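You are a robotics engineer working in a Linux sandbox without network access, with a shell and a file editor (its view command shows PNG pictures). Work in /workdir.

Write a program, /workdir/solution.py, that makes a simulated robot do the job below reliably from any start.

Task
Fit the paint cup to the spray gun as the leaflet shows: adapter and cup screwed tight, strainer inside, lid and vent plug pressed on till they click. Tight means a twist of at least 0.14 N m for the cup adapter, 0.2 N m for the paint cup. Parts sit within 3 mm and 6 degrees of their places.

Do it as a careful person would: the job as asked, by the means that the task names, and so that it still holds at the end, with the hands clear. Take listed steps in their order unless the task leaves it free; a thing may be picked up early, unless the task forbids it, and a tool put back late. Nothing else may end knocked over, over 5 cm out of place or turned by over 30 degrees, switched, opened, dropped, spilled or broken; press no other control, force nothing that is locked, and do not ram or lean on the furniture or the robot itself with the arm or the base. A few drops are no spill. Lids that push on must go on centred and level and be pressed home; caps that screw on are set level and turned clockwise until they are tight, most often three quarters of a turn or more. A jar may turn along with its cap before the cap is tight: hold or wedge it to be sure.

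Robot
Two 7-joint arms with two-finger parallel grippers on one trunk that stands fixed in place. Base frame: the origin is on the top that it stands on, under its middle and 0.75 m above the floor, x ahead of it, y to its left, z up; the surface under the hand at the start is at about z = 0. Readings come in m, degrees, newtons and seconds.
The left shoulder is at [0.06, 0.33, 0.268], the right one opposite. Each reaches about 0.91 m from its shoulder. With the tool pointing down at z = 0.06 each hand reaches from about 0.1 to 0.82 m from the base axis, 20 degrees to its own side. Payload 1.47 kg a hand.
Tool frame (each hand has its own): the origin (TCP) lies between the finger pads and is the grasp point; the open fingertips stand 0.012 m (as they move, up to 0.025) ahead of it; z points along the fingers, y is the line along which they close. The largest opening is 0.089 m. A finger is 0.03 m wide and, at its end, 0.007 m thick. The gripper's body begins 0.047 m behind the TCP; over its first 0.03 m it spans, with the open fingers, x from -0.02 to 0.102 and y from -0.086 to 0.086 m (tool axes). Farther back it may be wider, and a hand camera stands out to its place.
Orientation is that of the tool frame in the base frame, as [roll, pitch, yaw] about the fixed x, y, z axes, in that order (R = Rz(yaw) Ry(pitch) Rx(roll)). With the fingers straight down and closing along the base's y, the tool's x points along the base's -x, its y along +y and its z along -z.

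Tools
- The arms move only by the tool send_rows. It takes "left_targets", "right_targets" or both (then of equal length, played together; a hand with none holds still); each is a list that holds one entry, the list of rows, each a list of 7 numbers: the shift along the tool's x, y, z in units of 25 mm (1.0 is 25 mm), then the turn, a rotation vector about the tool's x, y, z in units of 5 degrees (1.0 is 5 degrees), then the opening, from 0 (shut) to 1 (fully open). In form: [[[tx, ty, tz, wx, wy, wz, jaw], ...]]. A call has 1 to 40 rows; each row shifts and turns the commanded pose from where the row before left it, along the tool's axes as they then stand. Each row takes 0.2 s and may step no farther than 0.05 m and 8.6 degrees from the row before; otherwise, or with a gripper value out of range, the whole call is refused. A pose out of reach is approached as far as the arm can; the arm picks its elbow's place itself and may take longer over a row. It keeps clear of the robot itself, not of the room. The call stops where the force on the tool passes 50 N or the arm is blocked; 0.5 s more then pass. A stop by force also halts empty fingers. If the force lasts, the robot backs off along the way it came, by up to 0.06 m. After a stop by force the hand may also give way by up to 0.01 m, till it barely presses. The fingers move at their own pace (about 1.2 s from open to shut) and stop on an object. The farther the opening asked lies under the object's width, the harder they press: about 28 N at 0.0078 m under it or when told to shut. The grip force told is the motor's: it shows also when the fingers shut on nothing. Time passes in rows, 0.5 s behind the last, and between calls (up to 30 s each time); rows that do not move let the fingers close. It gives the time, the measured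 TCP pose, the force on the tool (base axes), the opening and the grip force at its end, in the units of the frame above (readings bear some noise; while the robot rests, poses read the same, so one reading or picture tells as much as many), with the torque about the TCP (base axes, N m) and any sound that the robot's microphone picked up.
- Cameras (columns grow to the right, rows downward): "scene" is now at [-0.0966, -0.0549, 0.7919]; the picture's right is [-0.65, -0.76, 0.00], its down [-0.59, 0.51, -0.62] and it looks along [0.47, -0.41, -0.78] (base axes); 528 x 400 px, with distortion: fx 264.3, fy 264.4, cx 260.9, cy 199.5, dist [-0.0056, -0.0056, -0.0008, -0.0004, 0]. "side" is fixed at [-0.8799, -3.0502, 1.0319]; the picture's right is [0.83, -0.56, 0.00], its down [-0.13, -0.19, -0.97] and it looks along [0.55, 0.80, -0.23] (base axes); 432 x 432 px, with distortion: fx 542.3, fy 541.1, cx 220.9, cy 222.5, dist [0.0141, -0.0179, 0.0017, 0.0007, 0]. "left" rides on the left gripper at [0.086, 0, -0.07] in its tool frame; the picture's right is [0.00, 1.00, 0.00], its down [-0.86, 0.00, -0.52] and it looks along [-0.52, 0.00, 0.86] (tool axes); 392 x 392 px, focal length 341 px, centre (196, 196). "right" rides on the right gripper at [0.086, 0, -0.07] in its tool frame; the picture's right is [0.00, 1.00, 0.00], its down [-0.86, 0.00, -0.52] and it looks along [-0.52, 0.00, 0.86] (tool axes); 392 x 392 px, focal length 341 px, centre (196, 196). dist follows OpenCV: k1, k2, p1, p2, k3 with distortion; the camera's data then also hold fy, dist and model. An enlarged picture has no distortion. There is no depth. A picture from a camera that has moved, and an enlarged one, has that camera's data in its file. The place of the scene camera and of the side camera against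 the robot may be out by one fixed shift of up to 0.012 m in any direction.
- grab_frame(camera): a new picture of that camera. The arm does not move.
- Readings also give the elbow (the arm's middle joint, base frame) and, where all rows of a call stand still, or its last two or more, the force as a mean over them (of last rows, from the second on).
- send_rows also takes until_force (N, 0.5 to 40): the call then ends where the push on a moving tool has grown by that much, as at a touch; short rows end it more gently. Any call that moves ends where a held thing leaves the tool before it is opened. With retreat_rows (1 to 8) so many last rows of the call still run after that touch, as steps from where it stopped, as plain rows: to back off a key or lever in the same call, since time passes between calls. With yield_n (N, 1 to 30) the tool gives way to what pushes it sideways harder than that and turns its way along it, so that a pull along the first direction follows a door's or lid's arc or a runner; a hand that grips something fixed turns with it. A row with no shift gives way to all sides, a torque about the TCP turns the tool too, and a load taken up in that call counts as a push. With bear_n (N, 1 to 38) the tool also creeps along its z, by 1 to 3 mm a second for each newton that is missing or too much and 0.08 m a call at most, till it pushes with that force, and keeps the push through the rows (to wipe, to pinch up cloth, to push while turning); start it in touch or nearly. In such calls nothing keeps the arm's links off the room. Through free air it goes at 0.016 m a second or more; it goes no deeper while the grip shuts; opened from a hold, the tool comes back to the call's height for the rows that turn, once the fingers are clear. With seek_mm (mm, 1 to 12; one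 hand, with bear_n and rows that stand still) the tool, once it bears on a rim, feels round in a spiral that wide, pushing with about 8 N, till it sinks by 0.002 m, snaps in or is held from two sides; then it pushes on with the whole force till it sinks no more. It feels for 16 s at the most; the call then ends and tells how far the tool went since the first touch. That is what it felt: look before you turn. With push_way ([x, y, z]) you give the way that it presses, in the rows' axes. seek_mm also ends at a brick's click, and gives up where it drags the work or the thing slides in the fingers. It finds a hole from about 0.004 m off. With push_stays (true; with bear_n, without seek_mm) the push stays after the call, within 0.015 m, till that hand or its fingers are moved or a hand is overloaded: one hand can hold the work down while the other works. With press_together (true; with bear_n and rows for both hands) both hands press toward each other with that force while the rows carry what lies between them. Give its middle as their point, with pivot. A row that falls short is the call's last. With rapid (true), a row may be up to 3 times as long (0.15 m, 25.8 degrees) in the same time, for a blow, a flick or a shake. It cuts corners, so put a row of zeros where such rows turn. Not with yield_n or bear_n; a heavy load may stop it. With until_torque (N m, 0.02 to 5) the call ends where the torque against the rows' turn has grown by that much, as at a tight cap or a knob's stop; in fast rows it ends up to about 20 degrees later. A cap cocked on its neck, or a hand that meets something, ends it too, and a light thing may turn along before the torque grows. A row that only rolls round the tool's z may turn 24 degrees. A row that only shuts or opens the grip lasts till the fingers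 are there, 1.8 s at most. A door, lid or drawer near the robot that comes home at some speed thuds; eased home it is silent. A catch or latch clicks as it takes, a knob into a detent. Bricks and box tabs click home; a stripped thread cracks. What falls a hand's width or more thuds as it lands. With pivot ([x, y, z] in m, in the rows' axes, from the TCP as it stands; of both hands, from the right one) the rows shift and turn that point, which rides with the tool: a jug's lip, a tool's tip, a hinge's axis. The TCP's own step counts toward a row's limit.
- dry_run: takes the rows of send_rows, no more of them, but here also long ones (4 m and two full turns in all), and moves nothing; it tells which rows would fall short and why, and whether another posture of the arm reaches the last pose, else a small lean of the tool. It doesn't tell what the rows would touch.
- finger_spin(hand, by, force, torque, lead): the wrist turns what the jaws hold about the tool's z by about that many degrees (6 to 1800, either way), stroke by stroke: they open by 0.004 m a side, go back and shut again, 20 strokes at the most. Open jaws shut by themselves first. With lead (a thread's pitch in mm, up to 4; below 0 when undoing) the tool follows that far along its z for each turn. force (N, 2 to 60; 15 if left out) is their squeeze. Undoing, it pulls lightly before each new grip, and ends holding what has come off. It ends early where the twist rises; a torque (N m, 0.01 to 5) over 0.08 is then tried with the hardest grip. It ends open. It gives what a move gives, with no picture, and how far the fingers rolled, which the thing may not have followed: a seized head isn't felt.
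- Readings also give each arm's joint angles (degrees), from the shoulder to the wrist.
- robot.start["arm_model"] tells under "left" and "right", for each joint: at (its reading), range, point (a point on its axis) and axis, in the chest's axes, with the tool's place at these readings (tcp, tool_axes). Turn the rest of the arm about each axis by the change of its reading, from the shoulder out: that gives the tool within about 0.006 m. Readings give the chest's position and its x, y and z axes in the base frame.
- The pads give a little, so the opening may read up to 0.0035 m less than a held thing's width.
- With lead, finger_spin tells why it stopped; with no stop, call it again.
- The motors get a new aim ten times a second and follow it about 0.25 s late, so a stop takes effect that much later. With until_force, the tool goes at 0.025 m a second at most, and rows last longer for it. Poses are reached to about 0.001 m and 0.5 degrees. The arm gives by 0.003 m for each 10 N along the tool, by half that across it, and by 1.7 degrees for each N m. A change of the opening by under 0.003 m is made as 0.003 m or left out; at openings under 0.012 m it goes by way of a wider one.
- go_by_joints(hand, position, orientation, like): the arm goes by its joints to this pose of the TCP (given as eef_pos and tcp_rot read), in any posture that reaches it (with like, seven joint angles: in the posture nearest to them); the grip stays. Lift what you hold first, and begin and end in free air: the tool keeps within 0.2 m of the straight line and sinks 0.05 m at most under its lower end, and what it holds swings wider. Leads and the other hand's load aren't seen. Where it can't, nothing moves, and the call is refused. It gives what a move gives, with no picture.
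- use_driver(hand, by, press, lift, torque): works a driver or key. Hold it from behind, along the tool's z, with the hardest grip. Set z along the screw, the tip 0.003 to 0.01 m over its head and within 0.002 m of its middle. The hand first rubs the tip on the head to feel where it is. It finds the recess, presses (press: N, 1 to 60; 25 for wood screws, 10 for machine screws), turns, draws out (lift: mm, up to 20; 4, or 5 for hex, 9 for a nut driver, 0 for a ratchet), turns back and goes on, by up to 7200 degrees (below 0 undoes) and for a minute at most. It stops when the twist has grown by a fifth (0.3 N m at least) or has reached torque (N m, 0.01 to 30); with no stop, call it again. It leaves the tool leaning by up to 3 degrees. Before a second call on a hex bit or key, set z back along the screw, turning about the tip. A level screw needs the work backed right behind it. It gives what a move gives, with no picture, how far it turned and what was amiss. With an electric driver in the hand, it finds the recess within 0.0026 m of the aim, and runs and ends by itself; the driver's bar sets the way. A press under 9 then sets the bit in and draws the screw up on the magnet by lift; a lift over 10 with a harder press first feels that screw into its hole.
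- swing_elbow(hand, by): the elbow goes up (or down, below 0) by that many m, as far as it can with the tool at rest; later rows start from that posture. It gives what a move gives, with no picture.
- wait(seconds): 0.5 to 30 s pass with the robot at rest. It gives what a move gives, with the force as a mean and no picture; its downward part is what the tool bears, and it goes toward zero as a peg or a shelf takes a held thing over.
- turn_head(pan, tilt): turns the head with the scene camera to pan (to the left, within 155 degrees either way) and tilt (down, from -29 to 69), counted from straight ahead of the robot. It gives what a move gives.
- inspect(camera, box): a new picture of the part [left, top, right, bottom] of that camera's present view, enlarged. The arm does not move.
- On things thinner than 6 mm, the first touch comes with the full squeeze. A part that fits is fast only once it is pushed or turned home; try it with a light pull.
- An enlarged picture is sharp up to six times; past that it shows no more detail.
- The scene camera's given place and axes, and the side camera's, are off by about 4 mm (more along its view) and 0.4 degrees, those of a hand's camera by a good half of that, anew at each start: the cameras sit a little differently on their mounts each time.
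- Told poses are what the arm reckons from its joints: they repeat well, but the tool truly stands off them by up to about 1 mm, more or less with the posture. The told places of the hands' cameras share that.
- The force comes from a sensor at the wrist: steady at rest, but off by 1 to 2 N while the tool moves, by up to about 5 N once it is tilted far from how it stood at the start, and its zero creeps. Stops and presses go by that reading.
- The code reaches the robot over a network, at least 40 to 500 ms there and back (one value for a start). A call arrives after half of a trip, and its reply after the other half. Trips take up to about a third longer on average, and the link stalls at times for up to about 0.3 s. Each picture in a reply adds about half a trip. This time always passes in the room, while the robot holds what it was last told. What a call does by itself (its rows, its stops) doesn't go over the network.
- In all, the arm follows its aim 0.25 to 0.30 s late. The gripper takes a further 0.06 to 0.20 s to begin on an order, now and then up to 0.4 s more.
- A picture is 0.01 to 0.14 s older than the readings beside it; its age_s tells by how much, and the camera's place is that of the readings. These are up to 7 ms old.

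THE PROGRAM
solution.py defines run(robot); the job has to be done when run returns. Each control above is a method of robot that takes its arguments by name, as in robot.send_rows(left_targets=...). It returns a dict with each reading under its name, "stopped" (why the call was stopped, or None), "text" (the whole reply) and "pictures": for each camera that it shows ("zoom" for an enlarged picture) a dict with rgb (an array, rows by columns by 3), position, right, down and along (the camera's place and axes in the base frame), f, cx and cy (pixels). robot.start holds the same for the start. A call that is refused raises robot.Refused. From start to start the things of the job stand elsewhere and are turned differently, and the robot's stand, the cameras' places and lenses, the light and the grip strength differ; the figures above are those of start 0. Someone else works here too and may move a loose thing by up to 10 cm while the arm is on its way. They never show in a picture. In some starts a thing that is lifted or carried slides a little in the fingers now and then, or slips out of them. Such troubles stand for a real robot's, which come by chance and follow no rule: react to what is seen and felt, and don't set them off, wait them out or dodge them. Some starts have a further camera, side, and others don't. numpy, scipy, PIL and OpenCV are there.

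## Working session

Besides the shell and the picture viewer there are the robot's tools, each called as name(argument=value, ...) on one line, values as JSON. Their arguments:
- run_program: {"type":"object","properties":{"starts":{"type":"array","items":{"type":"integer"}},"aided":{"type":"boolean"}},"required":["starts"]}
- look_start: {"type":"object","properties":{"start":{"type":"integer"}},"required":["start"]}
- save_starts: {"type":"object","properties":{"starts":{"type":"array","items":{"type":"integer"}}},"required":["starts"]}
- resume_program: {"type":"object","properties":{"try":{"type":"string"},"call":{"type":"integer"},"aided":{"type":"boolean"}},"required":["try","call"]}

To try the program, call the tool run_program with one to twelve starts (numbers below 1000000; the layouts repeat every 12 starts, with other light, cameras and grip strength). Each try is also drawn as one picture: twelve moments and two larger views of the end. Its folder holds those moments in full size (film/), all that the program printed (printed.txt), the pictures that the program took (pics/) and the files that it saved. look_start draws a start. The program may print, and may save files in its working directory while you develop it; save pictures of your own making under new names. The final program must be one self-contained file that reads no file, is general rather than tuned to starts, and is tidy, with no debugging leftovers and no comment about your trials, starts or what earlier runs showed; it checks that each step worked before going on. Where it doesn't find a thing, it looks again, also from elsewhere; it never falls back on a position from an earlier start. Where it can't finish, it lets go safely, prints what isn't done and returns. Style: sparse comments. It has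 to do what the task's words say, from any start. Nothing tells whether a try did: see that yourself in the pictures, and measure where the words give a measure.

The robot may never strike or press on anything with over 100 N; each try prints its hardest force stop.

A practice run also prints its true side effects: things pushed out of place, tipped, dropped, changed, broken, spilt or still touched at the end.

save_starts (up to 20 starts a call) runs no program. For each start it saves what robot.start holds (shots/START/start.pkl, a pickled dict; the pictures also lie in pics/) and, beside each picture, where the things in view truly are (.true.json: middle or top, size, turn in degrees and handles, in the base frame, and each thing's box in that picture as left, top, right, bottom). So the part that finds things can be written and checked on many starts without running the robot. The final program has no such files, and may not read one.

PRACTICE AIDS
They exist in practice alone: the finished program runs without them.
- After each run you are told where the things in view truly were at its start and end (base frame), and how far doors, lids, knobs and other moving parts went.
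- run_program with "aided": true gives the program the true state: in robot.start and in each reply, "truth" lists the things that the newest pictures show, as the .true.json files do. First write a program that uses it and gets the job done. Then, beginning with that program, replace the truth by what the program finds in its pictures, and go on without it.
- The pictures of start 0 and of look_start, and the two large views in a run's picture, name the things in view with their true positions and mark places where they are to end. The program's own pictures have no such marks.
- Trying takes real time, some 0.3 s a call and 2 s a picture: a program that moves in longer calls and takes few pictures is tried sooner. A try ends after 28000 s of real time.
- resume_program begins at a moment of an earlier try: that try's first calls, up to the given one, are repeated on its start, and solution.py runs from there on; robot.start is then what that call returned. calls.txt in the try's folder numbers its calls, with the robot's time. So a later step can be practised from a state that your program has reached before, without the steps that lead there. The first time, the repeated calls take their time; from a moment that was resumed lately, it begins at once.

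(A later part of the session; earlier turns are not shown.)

```bash
cd /workdir && wc -l src/*.py && ls dev && ls
```

```text
    97 src/a_geometry.py
   318 src/b_models.py
   190 src/c_vision.py
   139 src/d_arm.py
   161 src/e_motion.py
   291 src/f_plan.py
   112 src/g_find.py
   251 src/h_cell.py
   408 src/i_job.py
  1967 total
a.png
b.png
base.py
build.py
camoff.py
ed.py
fing.py
geo.py
geo2.py
geo3.py
hooks.py
kin.py
lay.py
lib.py
m0.png
m1.png
mock.py
o1.txt
o2.txt
sheet.py
show.py
t1.py
t10.py
t11.py
t12.py
t13.py
t14.py
t15.py
t16.py
t17.py
t18.py
t19.py
t2.py
t20.py
t21.py
t22.py
t23.py
t24.py
t25.py
t26.py
t27.py
t28.py
t29.py
t3.py
t30.py
t31.py
t32.py
t33.py
t34.py
t35.py
t36.py
t37.py
t38.py
t39.py
t4.py
t40.py
t41.py
t42.py
t43.py
t44.py
t45.py
t46.py
t47.py
t5.py
t6.py
t7.py
t8.py
t9.py
time.txt
v1.py
x1.py
x2.py
x3.py
x4.py
x5.py
x6.py
x7.py
x8.py
x9.py
dev
pics
runs
shots
solution.py
src
src_old1
src_old2
start0
```

```bash
cd /workdir && cat src/h_cell.py
```

```text
# ---------------------------------------------------------------- the work place

SLANTS = [Z] + [turn(heading(a), 28) @ Z for a in range(0, 360, 45)]
SIDES = [turn(heading(a), 45) @ Z for a in range(0, 360, 45)]


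class Cell:
    """What is known about the work place, and how the arms get about and look round in it."""

    def __init__(self, robot):
        self.robot, self.arms = robot, [Arm(robot, side) for side in ("right", "left")]
        self.middle = self.board = self.gun = None
        self.places, self.heights, self.fitted = {}, {}, []

    def other(self, arm):
        return self.arms[arm is self.arms[0]]

    def on_gun(self, height):
        return self.gun @ pose(height * Z)

    def set_gun(self, gun):
        """Notes where the gun stands, with what is on it."""
        self.gun = pose([*gun[:2, 3], BOARD_TOP + INLET_HEIGHT], swing(gun[:3, 2], Z) @ gun[:3, :3])
        self.places.update({part: self.on_gun(height) for part, height in self.heights.items()})

    def set_on_gun(self, part, height):
        self.heights[part], self.places[part] = height, self.on_gun(height)

    def park(self, arm):
        """An upright posture with the shoulder's bulge turned away from the work."""
        toward = self.middle - arm.chain.shoulder
        bearing = np.degrees(np.arctan2(toward[1], toward[0])) * arm.chain.axes[0, 2]
        return np.radians([min(bearing + 90, 150), -35, 0, 65, 0, 55, np.clip(np.degrees(arm.q[6]), -120, 120)])

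    def is_parked(self, arm):
        return np.abs(arm.q - self.park(arm)) @ Chain.LEVERS < 0.3

    def supports(self):
        lid = LID.blocks[:1] if LID in self.fitted else []
        return [TABLE, BOARD_BLOCKS[0].moved(self.board), GUN_BLOCKS[0].moved(self.gun)] + placed(lid, self.on_gun(LID.seat))

    def things(self, without=None):
        blocks = [TABLE] + MAST
        if self.gun is not None:
            blocks += placed(BOARD_BLOCKS, self.board) + placed(GUN_BLOCKS, self.gun)
        for part, P in self.places.items():
            blocks += placed(part.blocks, P) if part is not without else []
        return blocks

    def stands(self):
        return [block for arm in self.arms for block in arm.chain.berth]

    @staticmethod
    def bodies(*arms):
        return [block for arm in arms for block in arm.blocks() + arm.chain.stand]

    def beyond(self):
        """The room round the work area that has not been looked at, where the arms stay high."""
        blocks = [box((255, 900), (-900, 900), (0, 140)), box((300, 900), (-900, 900), (0, 290)),
                  box((-30, 900), (320, 1500), (0, 100)), box((120, 900), (540, 1500), (0, 440)),
                  box((290, 900), (480, 1500), (0, 1200))]
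        if self.gun is None:
            blocks.append(box((-900, 900), (-900, 900), (0, 190)))
        return placed(blocks, pose(self.middle * [1, 1, 0]))

    def obstacles(self, arm, without=None):
        other = self.other(arm)
        return self.things(without) + self.beyond() + other.berth(None if self.is_parked(other) else self.park(other))

    def travel(self, arm, q=None):
        """Takes an arm to a posture once the other is parked, or parks it."""
        other = self.other(arm)
        if q is None:
            q = self.park(arm)
        elif not self.is_parked(other):
            self.travel(other)
        for attempt in range(3):
            blocks = self.obstacles(arm)
            try:
                return arm.follow(arm.chain.route(arm.q, q, blocks, arm.balls(), RANDOM))
            except Trouble as trouble:
                if attempt == 2 or isinstance(trouble, Slip):
                    raise

    def face(self, arm, points, distance, directions, without=None):
        """Brings the hand's camera to where it best sees the points, from one of the directions."""
        cameras = np.array([pose(points.mean(0) + distance * d, swing(Z, -d) @ turn(Z, roll))
                            for d in directions for roll in range(0, 360, 45)])
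        past_load = pose(axes=turn(X, -17 if arm.part else 0))
        cost, q, which = postures(arm, cameras @ past_load @ inverse(CAMERA), self.obstacles(arm), arm.balls(),
                                  3 + 24 // len(directions), with_hand=True)
        if not len(q):
            raise Trouble("no place to look from")
        cost, q, which = cost[:80], q[:80], which[:80]
        eyes = cameras[which, None, None, :3, 3]
        sight = points[:, None] + np.linspace(0.1, 0.9, 18)[:, None] * (eyes - points[:, None])
        hidden = room(self.things(without) + arm.chain.stand, sight) < 5 * MM
        hidden |= (mutual(sight, arm.chain.links(q)[1][:, None, :13]) < Chain.RADII[:13]).any((2, 3))
        self.travel(arm, q[np.argmin(cost + 4 * hidden.mean(1))])

    def nearest(self, point):
        """The arm to look with: the one near the point, unless the other would have to be parked with a load."""
        return min(self.arms, key=lambda arm: np.linalg.norm(arm.chain.shoulder - point) + (arm.part is None)
                   + 0.2 * self.is_parked(arm))

    def ready(self, arm):
        """Gets a camera ready for use, over the work area."""
        if not arm.calibrated:
            self.face(arm, self.middle[None], 0.45, SLANTS)
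            arm.calibrate()
            view = arm.look()
            if self.board is None:
                colour, wanted = tint([view], grid(self.middle, 0.25)), TABLE_TINT
            else:
                colour, wanted = self.board_tint([view.hide(self.things(), 3 * MM)]), BOARD_TINT
            arm.white = arm.white + (0 if colour is None else colour - wanted)

    def board_tint(self, views):
        return tint(views, apply(self.board, grid(5 * MM * Z, 0.08) * [1.8, 1, 1]))

    def find_work_area(self):
        """Finds roughly where the board lies, with the head's camera."""
        picture = self.robot.start["pictures"]["scene"]
        for pan in (0, -45, 45, -80, 80, None):
            view = View(picture, camera_of(picture)).hide(MAST[:3] + self.bodies(*self.arms))
            colour = tint([view], grid(0.3 * X, 0.35))
            view.balance(np.zeros(2) if colour is None else colour - TABLE_TINT)
            score, T = matches([view], 0.3 * X + BOARD_TOP * Z, 0.7, [(BOARD, post(90, (-1, 1)), 0.2)])[0]
            if score > 0.2:
                self.middle = T[:3, 3]
                return
            if pan is not None:
                self.robot.turn_head(pan=pan, tilt=60)
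                picture = self.robot.grab_frame(camera="scene")["pictures"]["scene"]
        raise Trouble("the board is not to be seen")

    def overview(self, arm, offsets):
        """Views from high over the work area, as far as the arm can take them."""
        views = []
        for offset in offsets:
            points = grid(self.middle + offset + 0.02 * Z, 0.12)[::24, ::24].reshape(-1, 3)
            for directions in ([Z], SLANTS):
                with contextlib.suppress(Trouble):
                    self.face(arm, points, 0.5, directions)
                    views.append(arm.look().hide(MAST + self.bodies(self.other(arm)) + arm.load(), 5 * MM))
                    break
        return views

    def survey(self):
        """Looks over the work area, finds the board and the gun, and returns the views."""
        arm = self.nearest(self.middle)
        self.ready(arm)
        views = self.overview(arm, [0 * X]) or self.overview(arm, [0.1 * X, 0.1 * Y, -0.1 * Y])
        if not views:
            raise Trouble("there is no place to look from")
        for offsets in ([0.19 * Y, -0.19 * Y], [0.1 * X, 0.1 * Y - 0.05 * X, -0.1 * Y - 0.05 * X]):
            board = find_board(views, self.middle)
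            self.middle = self.middle if board is None else board[:3, 3]
            views += self.overview(arm, offsets)
            board = find_board(views, self.middle)
            gun = None if board is None else find_gun(views, board[:3, 3])
            if gun is not None:
                self.middle, self.board = board[:3, 3], board
                self.set_gun(gun)
                mounted = [block for part in self.heights for block in placed(part.blocks, self.places[part])]
                return [view.hide(placed(GUN_BLOCKS, gun) + mounted, 3 * MM) for view in views]
        raise Trouble("the gun is not to be seen")

    def close_views(self, part, spot, directions, parallax, views=()):
        """Adds two close views of a spot, from directions that differ by the parallax."""
        arm, views = self.nearest(spot), list(views)
        self.ready(arm)
        for _ in range(2):
            fresh = [d for d in directions if all(angle(d, view.eye - spot) > parallax for view in views)]
            self.face(arm, spot + part.width / 2 * np.array([X, Y, -X, -Y]), 0.27, fresh or directions, part)
            views.append(arm.look(spot, 1.25 * max(part.shape.height, part.width) + 0.035).hide(self.things(part)))
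        return views

    def examine(self, part, spot):
        """The part's pose if it lies at the spot, from two close looks or, in doubt, four; or None."""
        views = self.close_views(part, spot, SLANTS, 24)
        fit = identify(part, views, spot, self.supports())
        if part.sure - 0.3 < fit.share < part.sure and colouring(part, fit.T, views) > 0.3:
            spot = apply(fit.T, part.grip.mean() * Z)
            with contextlib.suppress(Trouble):
                views = self.close_views(part, spot, SLANTS + SIDES, 24, views)
                fit = identify(part, views, spot, self.supports())
        if fit.share > part.sure - 0.15 and colouring(part, fit.T, views) > 0.5:
            return self.rested(part, fit.T)
        return None

    def find_on_gun(self, part):
        """Looks whether the part is on the gun, upright or not, and notes how."""
        guesses = [self.on_gun(height) for height in (part.seat, part.rest, part.entry)]
        guesses += [self.on_gun(part.entry + height) @ pose(axes=DOWN) for height in (part.grip[1], part.shape.height)]
        views = self.close_views(part, apply(guesses[1], part.grip.mean() * Z), SIDES, 50)
        fit = max((best_fit(part.shape, views, P, [5, 5, 3, 8, 8, 0.01]) for P in guesses), key=lambda f: f.score)
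        if fit.share < 0.5 or colouring(part, fit.T, views) < 0.5:
            return False
        foot = apply(inverse(self.gun), fit.T[:3, 3])
        if angle(fit.T[:3, 2], Z) < 4.5 and foot[2] < part.inside and np.hypot(*foot[:2]) < 5 * MM:
            self.set_gun(shifted(self.gun, (fit.T[:3, 3] - self.gun[:3, 3])))
            self.set_on_gun(part, np.clip(foot[2], part.seat, part.rest))
        else:
            self.places[part] = fit.T
        return True

    def is_seated(self, P):
        holders = apply(self.board, [(x * MM, y * MM, 0) for x, y, *_ in HOLDERS])
        near = np.linalg.norm((holders - P[:3, 3])[:, :2], axis=1).min() < 6 * MM
        return abs(P[2, 2]) > 0.96 and (near or P[2, 3] > 0.1)

    def rested(self, part, P):
        """The seen pose, put right by the knowledge that the part rests on something."""
        if self.is_seated(P):
            return P
        axis, centre = P[:3, 2], pose(apply(P, part.shape.middle))
        for level in (np.sign(axis[2]) * Z, axis * [1, 1, 0]):
            if angle(axis, level) < 3:
                P = centre @ pose(axes=swing(axis, level)) @ inverse(centre) @ P
        low = lowered(part, P, self.supports())
        return low if apart(low, P)[0] < 4.5 * MM else P

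    def locate(self, part, views):
        """Finds a loose part in the views, or in further ones."""
        self.places.pop(part, None)
        tried = []
        for offsets in ([], [0.33 * Y, -0.33 * Y, 0.16 * X], [0.2 * Y - 0.15 * X, -0.2 * Y - 0.15 * X]):
            for offset in offsets:
                arm = self.nearest(self.middle + offset)
                self.ready(arm)
                views = views + self.overview(arm, [offset])
            found = spots(views, part, self.middle * [1, 1, 0], 0.6)
            if LID in self.fitted:
                found += spots(views, part, apply(self.places[LID], LID.grip[1] * Z), 0.03)[:1]
            if part is CUP:
                holder = apply(self.board, np.array([*HOLDERS[3][:2], 50]) * MM)
                found.append((mosaic(views, GREY, grid(holder, 0.015)).mean() - 0.15, holder))
            found.sort(key=lambda f: 1.5 * np.linalg.norm(f[1] - self.middle) - f[0])
            for _, spot in [f for f in found if all(np.linalg.norm(f[1] - old) > 0.02 for old in tried)][:3]:
                tried.append(spot)
                try:
                    P = self.examine(part, spot)
                except Trouble:
                    continue
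                if P is not None:
                    self.places[part] = P
                    return
        raise Trouble(f"the {part.name} is not to be found")
```

```bash
cd /workdir && cat src/i_job.py
```

```text
# ---------------------------------------------------------------- the job

MOUNTING_LEANS = {0: 0, 15: 0.3, 30: 0.4, 45: 0.4, 60: 0.4, 75: 0.7, 90: 0.9,
                  -15: 0.5, -30: 1.2, -45: 1.6, -60: 2.0, -90: 2.5}
ANY_LEANS = {lean: 0 for lean in range(-165, 181, 15)}
THREAD = 1.5
TRIES = 6


class Job(Cell):
    """Takes the parts one by one and fits them."""

    def __init__(self, robot):
        super().__init__(robot)
        self.missed, self.clicks = [], 0

    def holder(self):
        return next((arm for arm in self.arms if arm.part), None)

    @contextlib.contextmanager
    def visiting(self, visit):
        """Whatever happens close to things, the hand leaves them the way it came."""
        arm = visit.arm
        try:
            yield visit.way
        finally:
            out = max((arm.T[:3, 3] - visit.T[:3, 3]) @ visit.way, 0)
            for length, step in ((0.02, 0.006), (visit.length, 0.02)):
                if length > out + 3 * MM:
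                    shift = backed(visit.T, visit.way, length) - backed(visit.T, visit.way, out)
                    arm.reach(shifted(arm.T, shift[:3, 3]), within=3 * MM, step=step)
                    out = length

    # ---- looking

    @staticmethod
    def close_up(arm, part, P, blocks):
        return arm.look(apply(P, part.shape.middle), 1.15 * max(part.shape.height, part.width) + 0.022).hide(blocks)

    def stack(self):
        """What the next part goes onto, as one shape in the gun's frame."""
        shown = self.fitted[-2:] if self.fitted[-1:] == [STRAINER] else self.fitted[-1:]
        if not shown:
            return INLET
        return Turned([(z + part.seat / MM, r, key) for part in shown for z, r, key in part.profile],
                      shown[0].shape.spacing / MM)

    def sight_stack(self, arm):
        """Looks where the top of the gun's stack truly stands, and tells how far that is from where it was."""
        shape, before = self.stack(), self.gun
        blocks = placed(GUN_BLOCKS[:7], self.gun) + arm.load()
        view = arm.look(apply(self.gun, (shape.height - 0.008) * Z), 2.2 * shape.radius + 0.02).hide(blocks)
        fit = best_fit(shape, [view], self.gun, [3, 3, 0.3, 0.2, 0.2, 0.01])
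        if fit.share < 0.4:
            raise Trouble("the gun is not where it was")
        self.set_gun(pose(apply(fit.T, shape.height * Z), self.gun[:3, :3]))
        return apart(before, self.gun)[0]

    def sight_load(self, arm):
        """Looks how the part sits between the fingers, and tells how far that is from how it sat."""
        part, P = arm.part, arm.T @ arm.hold
        fit = held_fit(part.shape, self.close_up(arm, part, P, self.things()), P, arm.T)
        if fit.length < part.width:
            return 0.0
        if fit.share < 0.35:
            raise Trouble(f"the {part.name} is not in the hand as it should be")
        arm.hold = inverse(arm.T) @ fit.T
        return apart(P, fit.T)[0]

    # ---- taking and laying down

    def plan(self, part, goals, leans=None):
        """A way to take the part to one of the goals, at one of the leans or else anyhow; or None."""
        def penalty(arm, lean, spin):
            return 0.5 * self.is_parked(arm) + 0.7 * sum(
                miss[:2] == (part, arm) and abs(miss[2] - lean) < 20 and abs(miss[3] - spin) < 20
                for miss in self.missed)

        P, blocks = self.places[part], self.things(part) + self.beyond() + self.stands()
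        obstacles = {arm: self.obstacles(arm, part) for arm in self.arms}
        if leans is None:
            return plan_rescue(part, P, goals, blocks, obstacles, penalty)
        return plan_grasp(part, P, goals, blocks, obstacles, leans, self.is_seated(P), penalty)

    def plan_relay(self, part):
        """A way to move the part to where it can be taken better, or None. The lid is turned over via the cup."""
        on_cup = spun(self.on_gun(LID.entry + LID.grip[1]) @ pose(axes=DOWN))
        grasp = part is LID and self.places[part][2, 2] < -0.5 and self.plan(part, on_cup, ANY_LEANS)
        goals = self.rests(part, [0 if self.places[part][2, 2] > -0.5 else 180] if part is LID else [90])
        return grasp or self.plan(part, goals, ANY_LEANS) or self.plan(part, goals)

    def pick(self, part, grasp):
        arm, T, P = grasp.pick.arm, grasp.pick.T, self.places[part]
        self.ready(arm)
        arm.jaws(grasp.gape)
        self.missed.append((part, arm, *grasp.lean))
        self.travel(arm, grasp.pick.q)
        del self.places[part]
        with self.visiting(grasp.pick) as way:
            arm.reach(backed(T, way, 0.045), until_force=8)
            view = self.close_up(arm, part, P, self.things())
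            fit, reverse = (best_fit(part.shape, [view], guess, [3, 3, 0.7, 2, 2, 5])
                            for guess in (P, P @ pose(2 * part.grip.mean() * Z, DOWN)))
            if fit.length > part.width:
                if fit.share < 0.42 or reverse.score > 1.3 * fit.score or apart(fit.T, P)[0] > 8 * MM:
                    raise Trouble(f"the {part.name} is not where it was")
                T, P = fit.T @ inverse(P) @ T, fit.T
            for length in (0.03, 0.015):
                arm.reach(backed(T, way, length), within=0.7 * MM, until_force=6)
            arm.reach(T, within=MM, short=2.5 * MM, step=0.004, until_force=4)
            hold = inverse(arm.T) @ P
            arm.jaws(0)
            if not part.width - 4 * MM < arm.opening < grasp.gape - 3 * MM:
                arm.jaws(grasp.gape)
                raise Trouble(f"the fingers did not close on the {part.name}")
            arm.part, arm.hold = part, grasp.hold
            if not arm.is_askew():
                axes = turn(Y, np.degrees(np.arctan2(hold[0, 2], hold[2, 2])))
                arm.hold = pose((apply(hold, part.grip.mean() * Z) - part.grip.mean() * axes[:, 2]) * [1, 0, 1], axes)
        if not arm.is_askew():
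            self.sight_load(arm)
        return arm

    def freedom(self, part, points):
        """How much room a hand has to take the part at each of these points on the table, and the tall things."""
        board, near = BOARD_BLOCKS[0].moved(self.board), self.things(part) + self.beyond() + self.stands()
        low = [block for block in near if block.T[2, 3] > BOARD_TOP]
        tall = [block for block in low if block.T[2, 3] > 0.04] + [block.grown(0.03) for block in self.stands()]
        edge = (np.abs(apply(inverse(self.board), points)) - board.half)[:, :2].max(1)
        spare = np.minimum(away(low, points + 5 * MM * Z), np.maximum(edge, 0.01 - edge))
        cramped = np.maximum(np.hypot(part.shape.height / 2 + 0.02, part.width / 2 + 0.02) - spare, 0)
        return np.min([away(tall, points + height * Z) for height in (0.1, 0.25)], 0).clip(0, 0.13) - 6 * cramped, tall

    def rests(self, part, tilts, slack=0.03):
        """Poses at these tilts on or beside the board, where a hand has most room to take the part again."""
        points = apply(self.board, grid(np.zeros(3), 0.23)[::4, ::4].reshape(-1, 3) * [1, 0.65, 0])
        free, tall = self.freedom(part, points)
        poses, best = [], free.max()
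        while free.max() > best - slack and len(poses) < 2000 * slack:
            spot = points[free.argmax()]
            free[np.linalg.norm(points - spot, axis=1) < 0.07] = -9
            yaws = sorted(range(0, 360, 30), key=lambda yaw: -away(tall, spot + 0.09 * heading(yaw) + 0.1 * Z))
            for tilt, yaw, spin in itertools.product(tilts, yaws[:12 if part is LID else 8], (0, 180)):
                axes = turn(Z, yaw) @ turn(Y, tilt) @ turn(Z, spin)
                poses.append(lowered(part, pose(spot + 0.07 * Z - axes @ part.shape.middle, axes), self.supports()))
        return np.array(poses)

    def lay(self, arm, goals=None):
        """Lays the held part down at one of the goals, or else as flat as the hold allows. Tells where."""
        part, blocks, gape = arm.part, self.obstacles(arm), round(arm.opening + 0.01, 3)
        tilts = ([0], [15, 30], [45, 60, 90, 180]) if part is LID else ([90], [60, 75, 105], [0, 30, 120, 150])
        for goals in itertools.chain([] if goals is None else [goals], (self.rests(part, some, slack) for some in tilts for slack in (0.03, 0.15))):
            put = plan_put(arm, part, arm.hold, goals, blocks, gape)
            if put:
                break
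        else:
            raise Trouble(f"there is no place to lay the {part.name} down")
        self.travel(arm, put.q)
        with self.visiting(put):
            arm.reach(backed(put.T, Z, 0.025), until_force=6)
            arm.move(shifted(arm.T, -0.031 * Z), step=0.002, until_force=3)
            arm.part, P = None, arm.T @ arm.hold
            self.places[part] = P
            arm.jaws(gape)
        return apply(P, part.grip.mean() * Z)

    def plan_nudge(self, part):
        """A way to push the part towards free room, or None."""
        P, things = self.places[part], self.things(part)
        shifts = np.array([0.045 * heading(a) for a in range(0, 360, 20)])
        skin = apply(P, part.skin) + 2 * MM * Z
        gaps = np.array([room(things, skin + share * shifts[:, None]) for share in (0, 0.1, 0.3, 0.6)])
        shifts = shifts[gaps.min(0) > min(gaps[0, 0], MM) - 1.5 * MM]
        free = self.freedom(part, apply(P, part.shape.middle) * [1, 1, 0] + BOARD_TOP * Z + shifts)[0]
        return plan_push(part, P, shifts[np.argsort(-free)], things + self.beyond() + self.stands(),
                         {arm: self.obstacles(arm, part) for arm in self.arms})

    def nudge(self, part, visit, shift):
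        """Pushes the part along with the shut fingers, and tells about where it then lies."""
        arm = visit.arm
        arm.jaws(0)
        self.travel(arm, visit.q)
        with self.visiting(visit) as way:
            for length in (0.03, 0.015):
                arm.reach(backed(visit.T, way, length), until_force=6)
            arm.reach(visit.T, short=3 * MM, step=0.004, until_force=4)
            start = arm.T
            arm.move(shifted(start, shift), step=0.003, until_force=6)
            self.places[part] = shifted(self.places[part], 0.85 * (arm.T[:3, 3] - start[:3, 3]))
            arm.reach(start, within=3 * MM, until_force=6)
        return apply(self.places[part], part.grip.mean() * Z)

    def fetch(self, part):
        """Takes the part so that it can be mounted, moving it to a better place first if need be."""
        for count in range(5):
            direct = self.plan(part, spun(self.on_gun(part.rest)), MOUNTING_LEANS)
            grasp = None if direct and (direct.cost < 6.5 or count) else self.plan_relay(part)
            if direct and (not grasp or direct.cost < grasp.cost + 2.5):
                return self.pick(part, direct)
            push = None if grasp else self.plan_nudge(part)
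            if not grasp and not push:
                break
            spot = self.lay(self.pick(part, grasp), grasp.goals) if grasp else self.nudge(part, *push)
            P = self.examine(part, spot) if spot[2] < 0.1 else self.places[part]
            if P is None:
                raise Trouble(f"the {part.name} has rolled away")
            self.places[part] = P
        raise Trouble(f"the {part.name} cannot be taken where it lies")

    # ---- mounting

    def bring(self, arm):
        """Carries the held part to above its place, and sights that place on the way."""
        part, shape = arm.part, self.stack()
        ring = np.array([shape.r[shape.z == shape.height].max() * heading(a) for a in range(0, 360, 30)])
        for _ in range(5):
            blocks, lift = self.obstacles(arm), part.entry - part.rest + 0.02
            put = plan_put(arm, part, arm.hold, spun(self.on_gun(part.rest)), blocks, part.width + 0.01, lift + 0.03)
            if not put:
                self.lay(arm)
                raise Trouble(f"the {part.name} cannot be brought to its place as it was held")
            self.travel(arm, put.q)
            if self.sight_load(arm) > 4 * MM:
                continue
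            points = apply(self.on_gun(shape.height), ring)
            vantage = plan_vantage(arm, shifted(put.T, lift * Z), put.q, points, blocks)
            if vantage is None:
                self.face(arm, points, 0.27, SLANTS[1:], self.fitted[-1] if self.fitted else None)
            else:
                self.travel(arm, vantage)
            moved = self.sight_stack(arm)
            if vantage is None:
                self.travel(arm, put.q)
            if max(moved, self.sight_load(arm)) < 4 * MM:
                return put
        raise Trouble(f"the gun and the {part.name} do not stay where they are")

    def aim(self, arm, T, height):
        """The tool pose nearest to T that holds the part upright at this height on the gun."""
        P = T @ arm.hold
        return pose(apply(self.gun, height * Z), swing(P[:3, 2], Z) @ P[:3, :3]) @ inverse(arm.hold)

    def insert(self, arm):
        """Lowers the held part into its place and lets go of it there."""
        part, put = arm.part, self.bring(arm)
        lowest = part.rest - min(0.55 * (part.entry - part.rest), 0.005)

        def height():
            return (inverse(self.gun) @ arm.T @ arm.hold)[2, 3]

        with self.visiting(put):
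            arm.reach(self.aim(arm, put.T, part.entry + 0.012), within=3 * MM, until_force=8)
            for attempt in range(4):
                for _ in range(3):
                    arm.reach(self.aim(arm, put.T, part.entry + 0.006), within=0.5 * MM)
                    if self.sight_load(arm) < 0.8 * MM:
                        break
                arm.reach(self.aim(arm, put.T, part.entry + 0.004), within=0.5 * MM)
                if not arm.move(self.aim(arm, put.T, part.rest - 0.008), step=0.002, until_force=3)["stopped"]:
                    raise Trouble("the gun is not where it was")
                down = (-arm.T[2, :3]).tolist()
                if part.rest + 1.5 * MM < height() < part.entry + 0.5 * MM:
                    arm.send([np.zeros(6)] * 8, bear_n=8, push_way=down)
                if attempt and height() > part.inside:
                    arm.send([np.zeros(6)] * 3, bear_n=6, seek_mm=1 + attempt, push_way=down)
                if lowest < height() < part.inside:
                    break
                if abs(part.entry - height()) < 7 * MM and not lowest < height() < part.entry + MM:
                    arm.trust_touch(part.entry - height())
                arm.move(shifted(arm.T, (part.entry + 0.006 - height()) * Z), step=0.005)
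            else:
                raise Trouble(f"the {part.name} does not go in")
            arm.part = None
            self.set_on_gun(part, part.rest)
            arm.jaws(part.width + 0.01)

    def check_on_gun(self, arm, part, height):
        """Makes sure that the part stands upright on the gun at about this height, and notes where."""
        P = self.on_gun(height)
        fit = best_fit(part.shape, [self.close_up(arm, part, P, self.things(part))], P, [3, 3, 0.5, 2, 2, 0.01])
        if fit.share < 0.4 or angle(fit.T[:3, 2], Z) > 6 or apart(fit.T, P)[0] > 7 * MM:
            raise Trouble(f"the {part.name} does not sit right")
        self.set_gun(shifted(self.gun, apply(fit.T, part.shape.middle) - apply(P, part.shape.middle)))

    def screw(self, arm, part):
        """Turns the part between the fingers until it is tight."""
        rolled, due = 0, (self.heights[part] - part.seat) / MM / THREAD * 360
        while rolled < due + 720:
            reply = arm.call("finger_spin", hand=arm.side, by=max(due + 120 - rolled, 240), force=15,
                             torque=1.45 * part.twist, lead=THREAD)
            arm.gape, rolled = arm.opening, rolled + max(abs(reply["fingers rolled"]), 60)
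            if "torque asked" not in (reply["stopped"] or ""):
                continue
            if rolled > due - 600:
                return
            arm.call("finger_spin", hand=arm.side, by=-rolled - 90, force=30, lead=-THREAD)
            arm.jaws(part.width + 0.012)
            raise Trouble(f"the {part.name} jammed before it was down")
        raise Trouble(f"the {part.name} does not get tight")

    def press(self, arm, part, T):
        """Feels for the part's top, and presses it until it clicks if it is one that does."""
        arm.reach(shifted(T, 0.008 * Z), until_force=6)
        touched = arm.move(shifted(T, -0.008 * Z), step=0.002, until_force=3)["stopped"]
        if not touched or apart(arm.T, T)[0] > (4.5 if part.click else 3) * MM:
            raise Trouble(f"the top of the {part.name} is not where it should be")
        for force in (14, 22, 30, 38) if part.click else ():
            drift = (T[:3, 3] - arm.T[:3, 3]) @ arm.T[:3, :3] * [1, 1, 0] / 0.025
            arm.send([[*drift, 0, 0, 0]] + [np.zeros(6)] * 7, bear_n=force)
            if self.has_clicked():
                return
        if part.click:
            arm.send([[0, 0, 0.04, 0, 0, 0]] * 3, bear_n=38)
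            if not self.has_clicked():
                raise Trouble(f"the {part.name} did not click")

    def has_clicked(self):
        return sum(arm.clicks for arm in self.arms) > self.clicks

    def fasten(self, part):
        """Screws or presses home the part that rests loose on the gun."""
        if part.twist:
            gape, reach = part.width + 0.012, part.grip[1] - min(0.7 * np.ptp(part.grip), 0.03)
            hold = pose((tip_of(part.width) + reach) * Z, DOWN)
        else:
            gape, hold = 0.0, pose((tip_of(0) + part.shape.height) * Z, DOWN)
        for arm in sorted(self.arms, key=self.is_parked):
            visit = plan_put(arm, part, hold, spun(self.places[part]), self.obstacles(arm, part), gape, 0.07)
            if visit:
                break
        else:
            raise Trouble(f"the {part.name} cannot be reached from above")
        self.ready(arm)
        self.travel(arm, visit.q)
        arm.jaws(max(gape, 0.04))
        self.check_on_gun(arm, part, self.heights[part])
        arm.jaws(gape)
        with self.visiting(visit):
            T = pose(self.places[part][:3, 3], (visit.T @ hold)[:3, :3]) @ inverse(hold)
            if part.twist:
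                arm.reach(shifted(T, 0.04 * Z), within=0.7 * MM, until_force=6)
                arm.reach(T, step=0.005, until_force=6)
                self.screw(arm, part)
            else:
                self.press(arm, part, T)
        arm.jaws(max(gape, 0.04))
        self.check_on_gun(arm, part, part.seat)
        self.set_on_gun(part, part.seat)
        self.fitted.append(part)

    # ---- the whole job

    def take_stock(self, part, may_be_on_gun):
        """Looks afresh where the gun and the loose parts are."""
        views = self.survey()
        if not self.holder():
            self.heights.pop(part, None)
            self.places.pop(part, None)
            if not (may_be_on_gun and self.find_on_gun(part)):
                self.locate(part, views)
        for later in PARTS[PARTS.index(part) + 1:]:
            if later not in self.places or colouring(later, self.places[later], views) < 0.15:
                with contextlib.suppress(Trouble):
                    self.locate(later, views)

    def mount(self, part):
        """Fits one part, starting afresh from what is seen whenever a step fails."""
        self.clicks, was_held, failures = sum(arm.clicks for arm in self.arms), False, 0
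        while part not in self.fitted:
            try:
                if self.holder() and (failures % 2 == 0 or self.holder().is_askew()):
                    self.lay(self.holder())
                if failures or part not in self.places:
                    self.take_stock(part, was_held)
                if part not in self.heights:
                    arm = self.holder() or self.fetch(part)
                    was_held = True
                    self.insert(arm)
                self.fasten(part)
            except Trouble as trouble:
                failures += 1
                if failures == TRIES:
                    raise
                print(f"Looking again: {trouble}.")

    def withdraw(self):
        """Lays down whatever is still held, and takes the hands clear."""
        if self.holder():
            with contextlib.suppress(Trouble):
                self.lay(self.holder())
        for arm in self.arms:
            if not self.is_parked(arm):
                with contextlib.suppress(Trouble):
                    self.travel(arm)


def run(robot):
    job = Job(robot)
    try:
        job.find_work_area()
        for part in PARTS:
            job.mount(part)
        print("The adapter, strainer, cup, lid and vent plug are fitted.")
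    except Trouble as trouble:
        left = ", ".join(part.name for part in PARTS if part not in job.fitted)
        print(f"Stopped, as {trouble}. Not fitted: {left}.")
    if job.middle is not None:
        job.withdraw()
```

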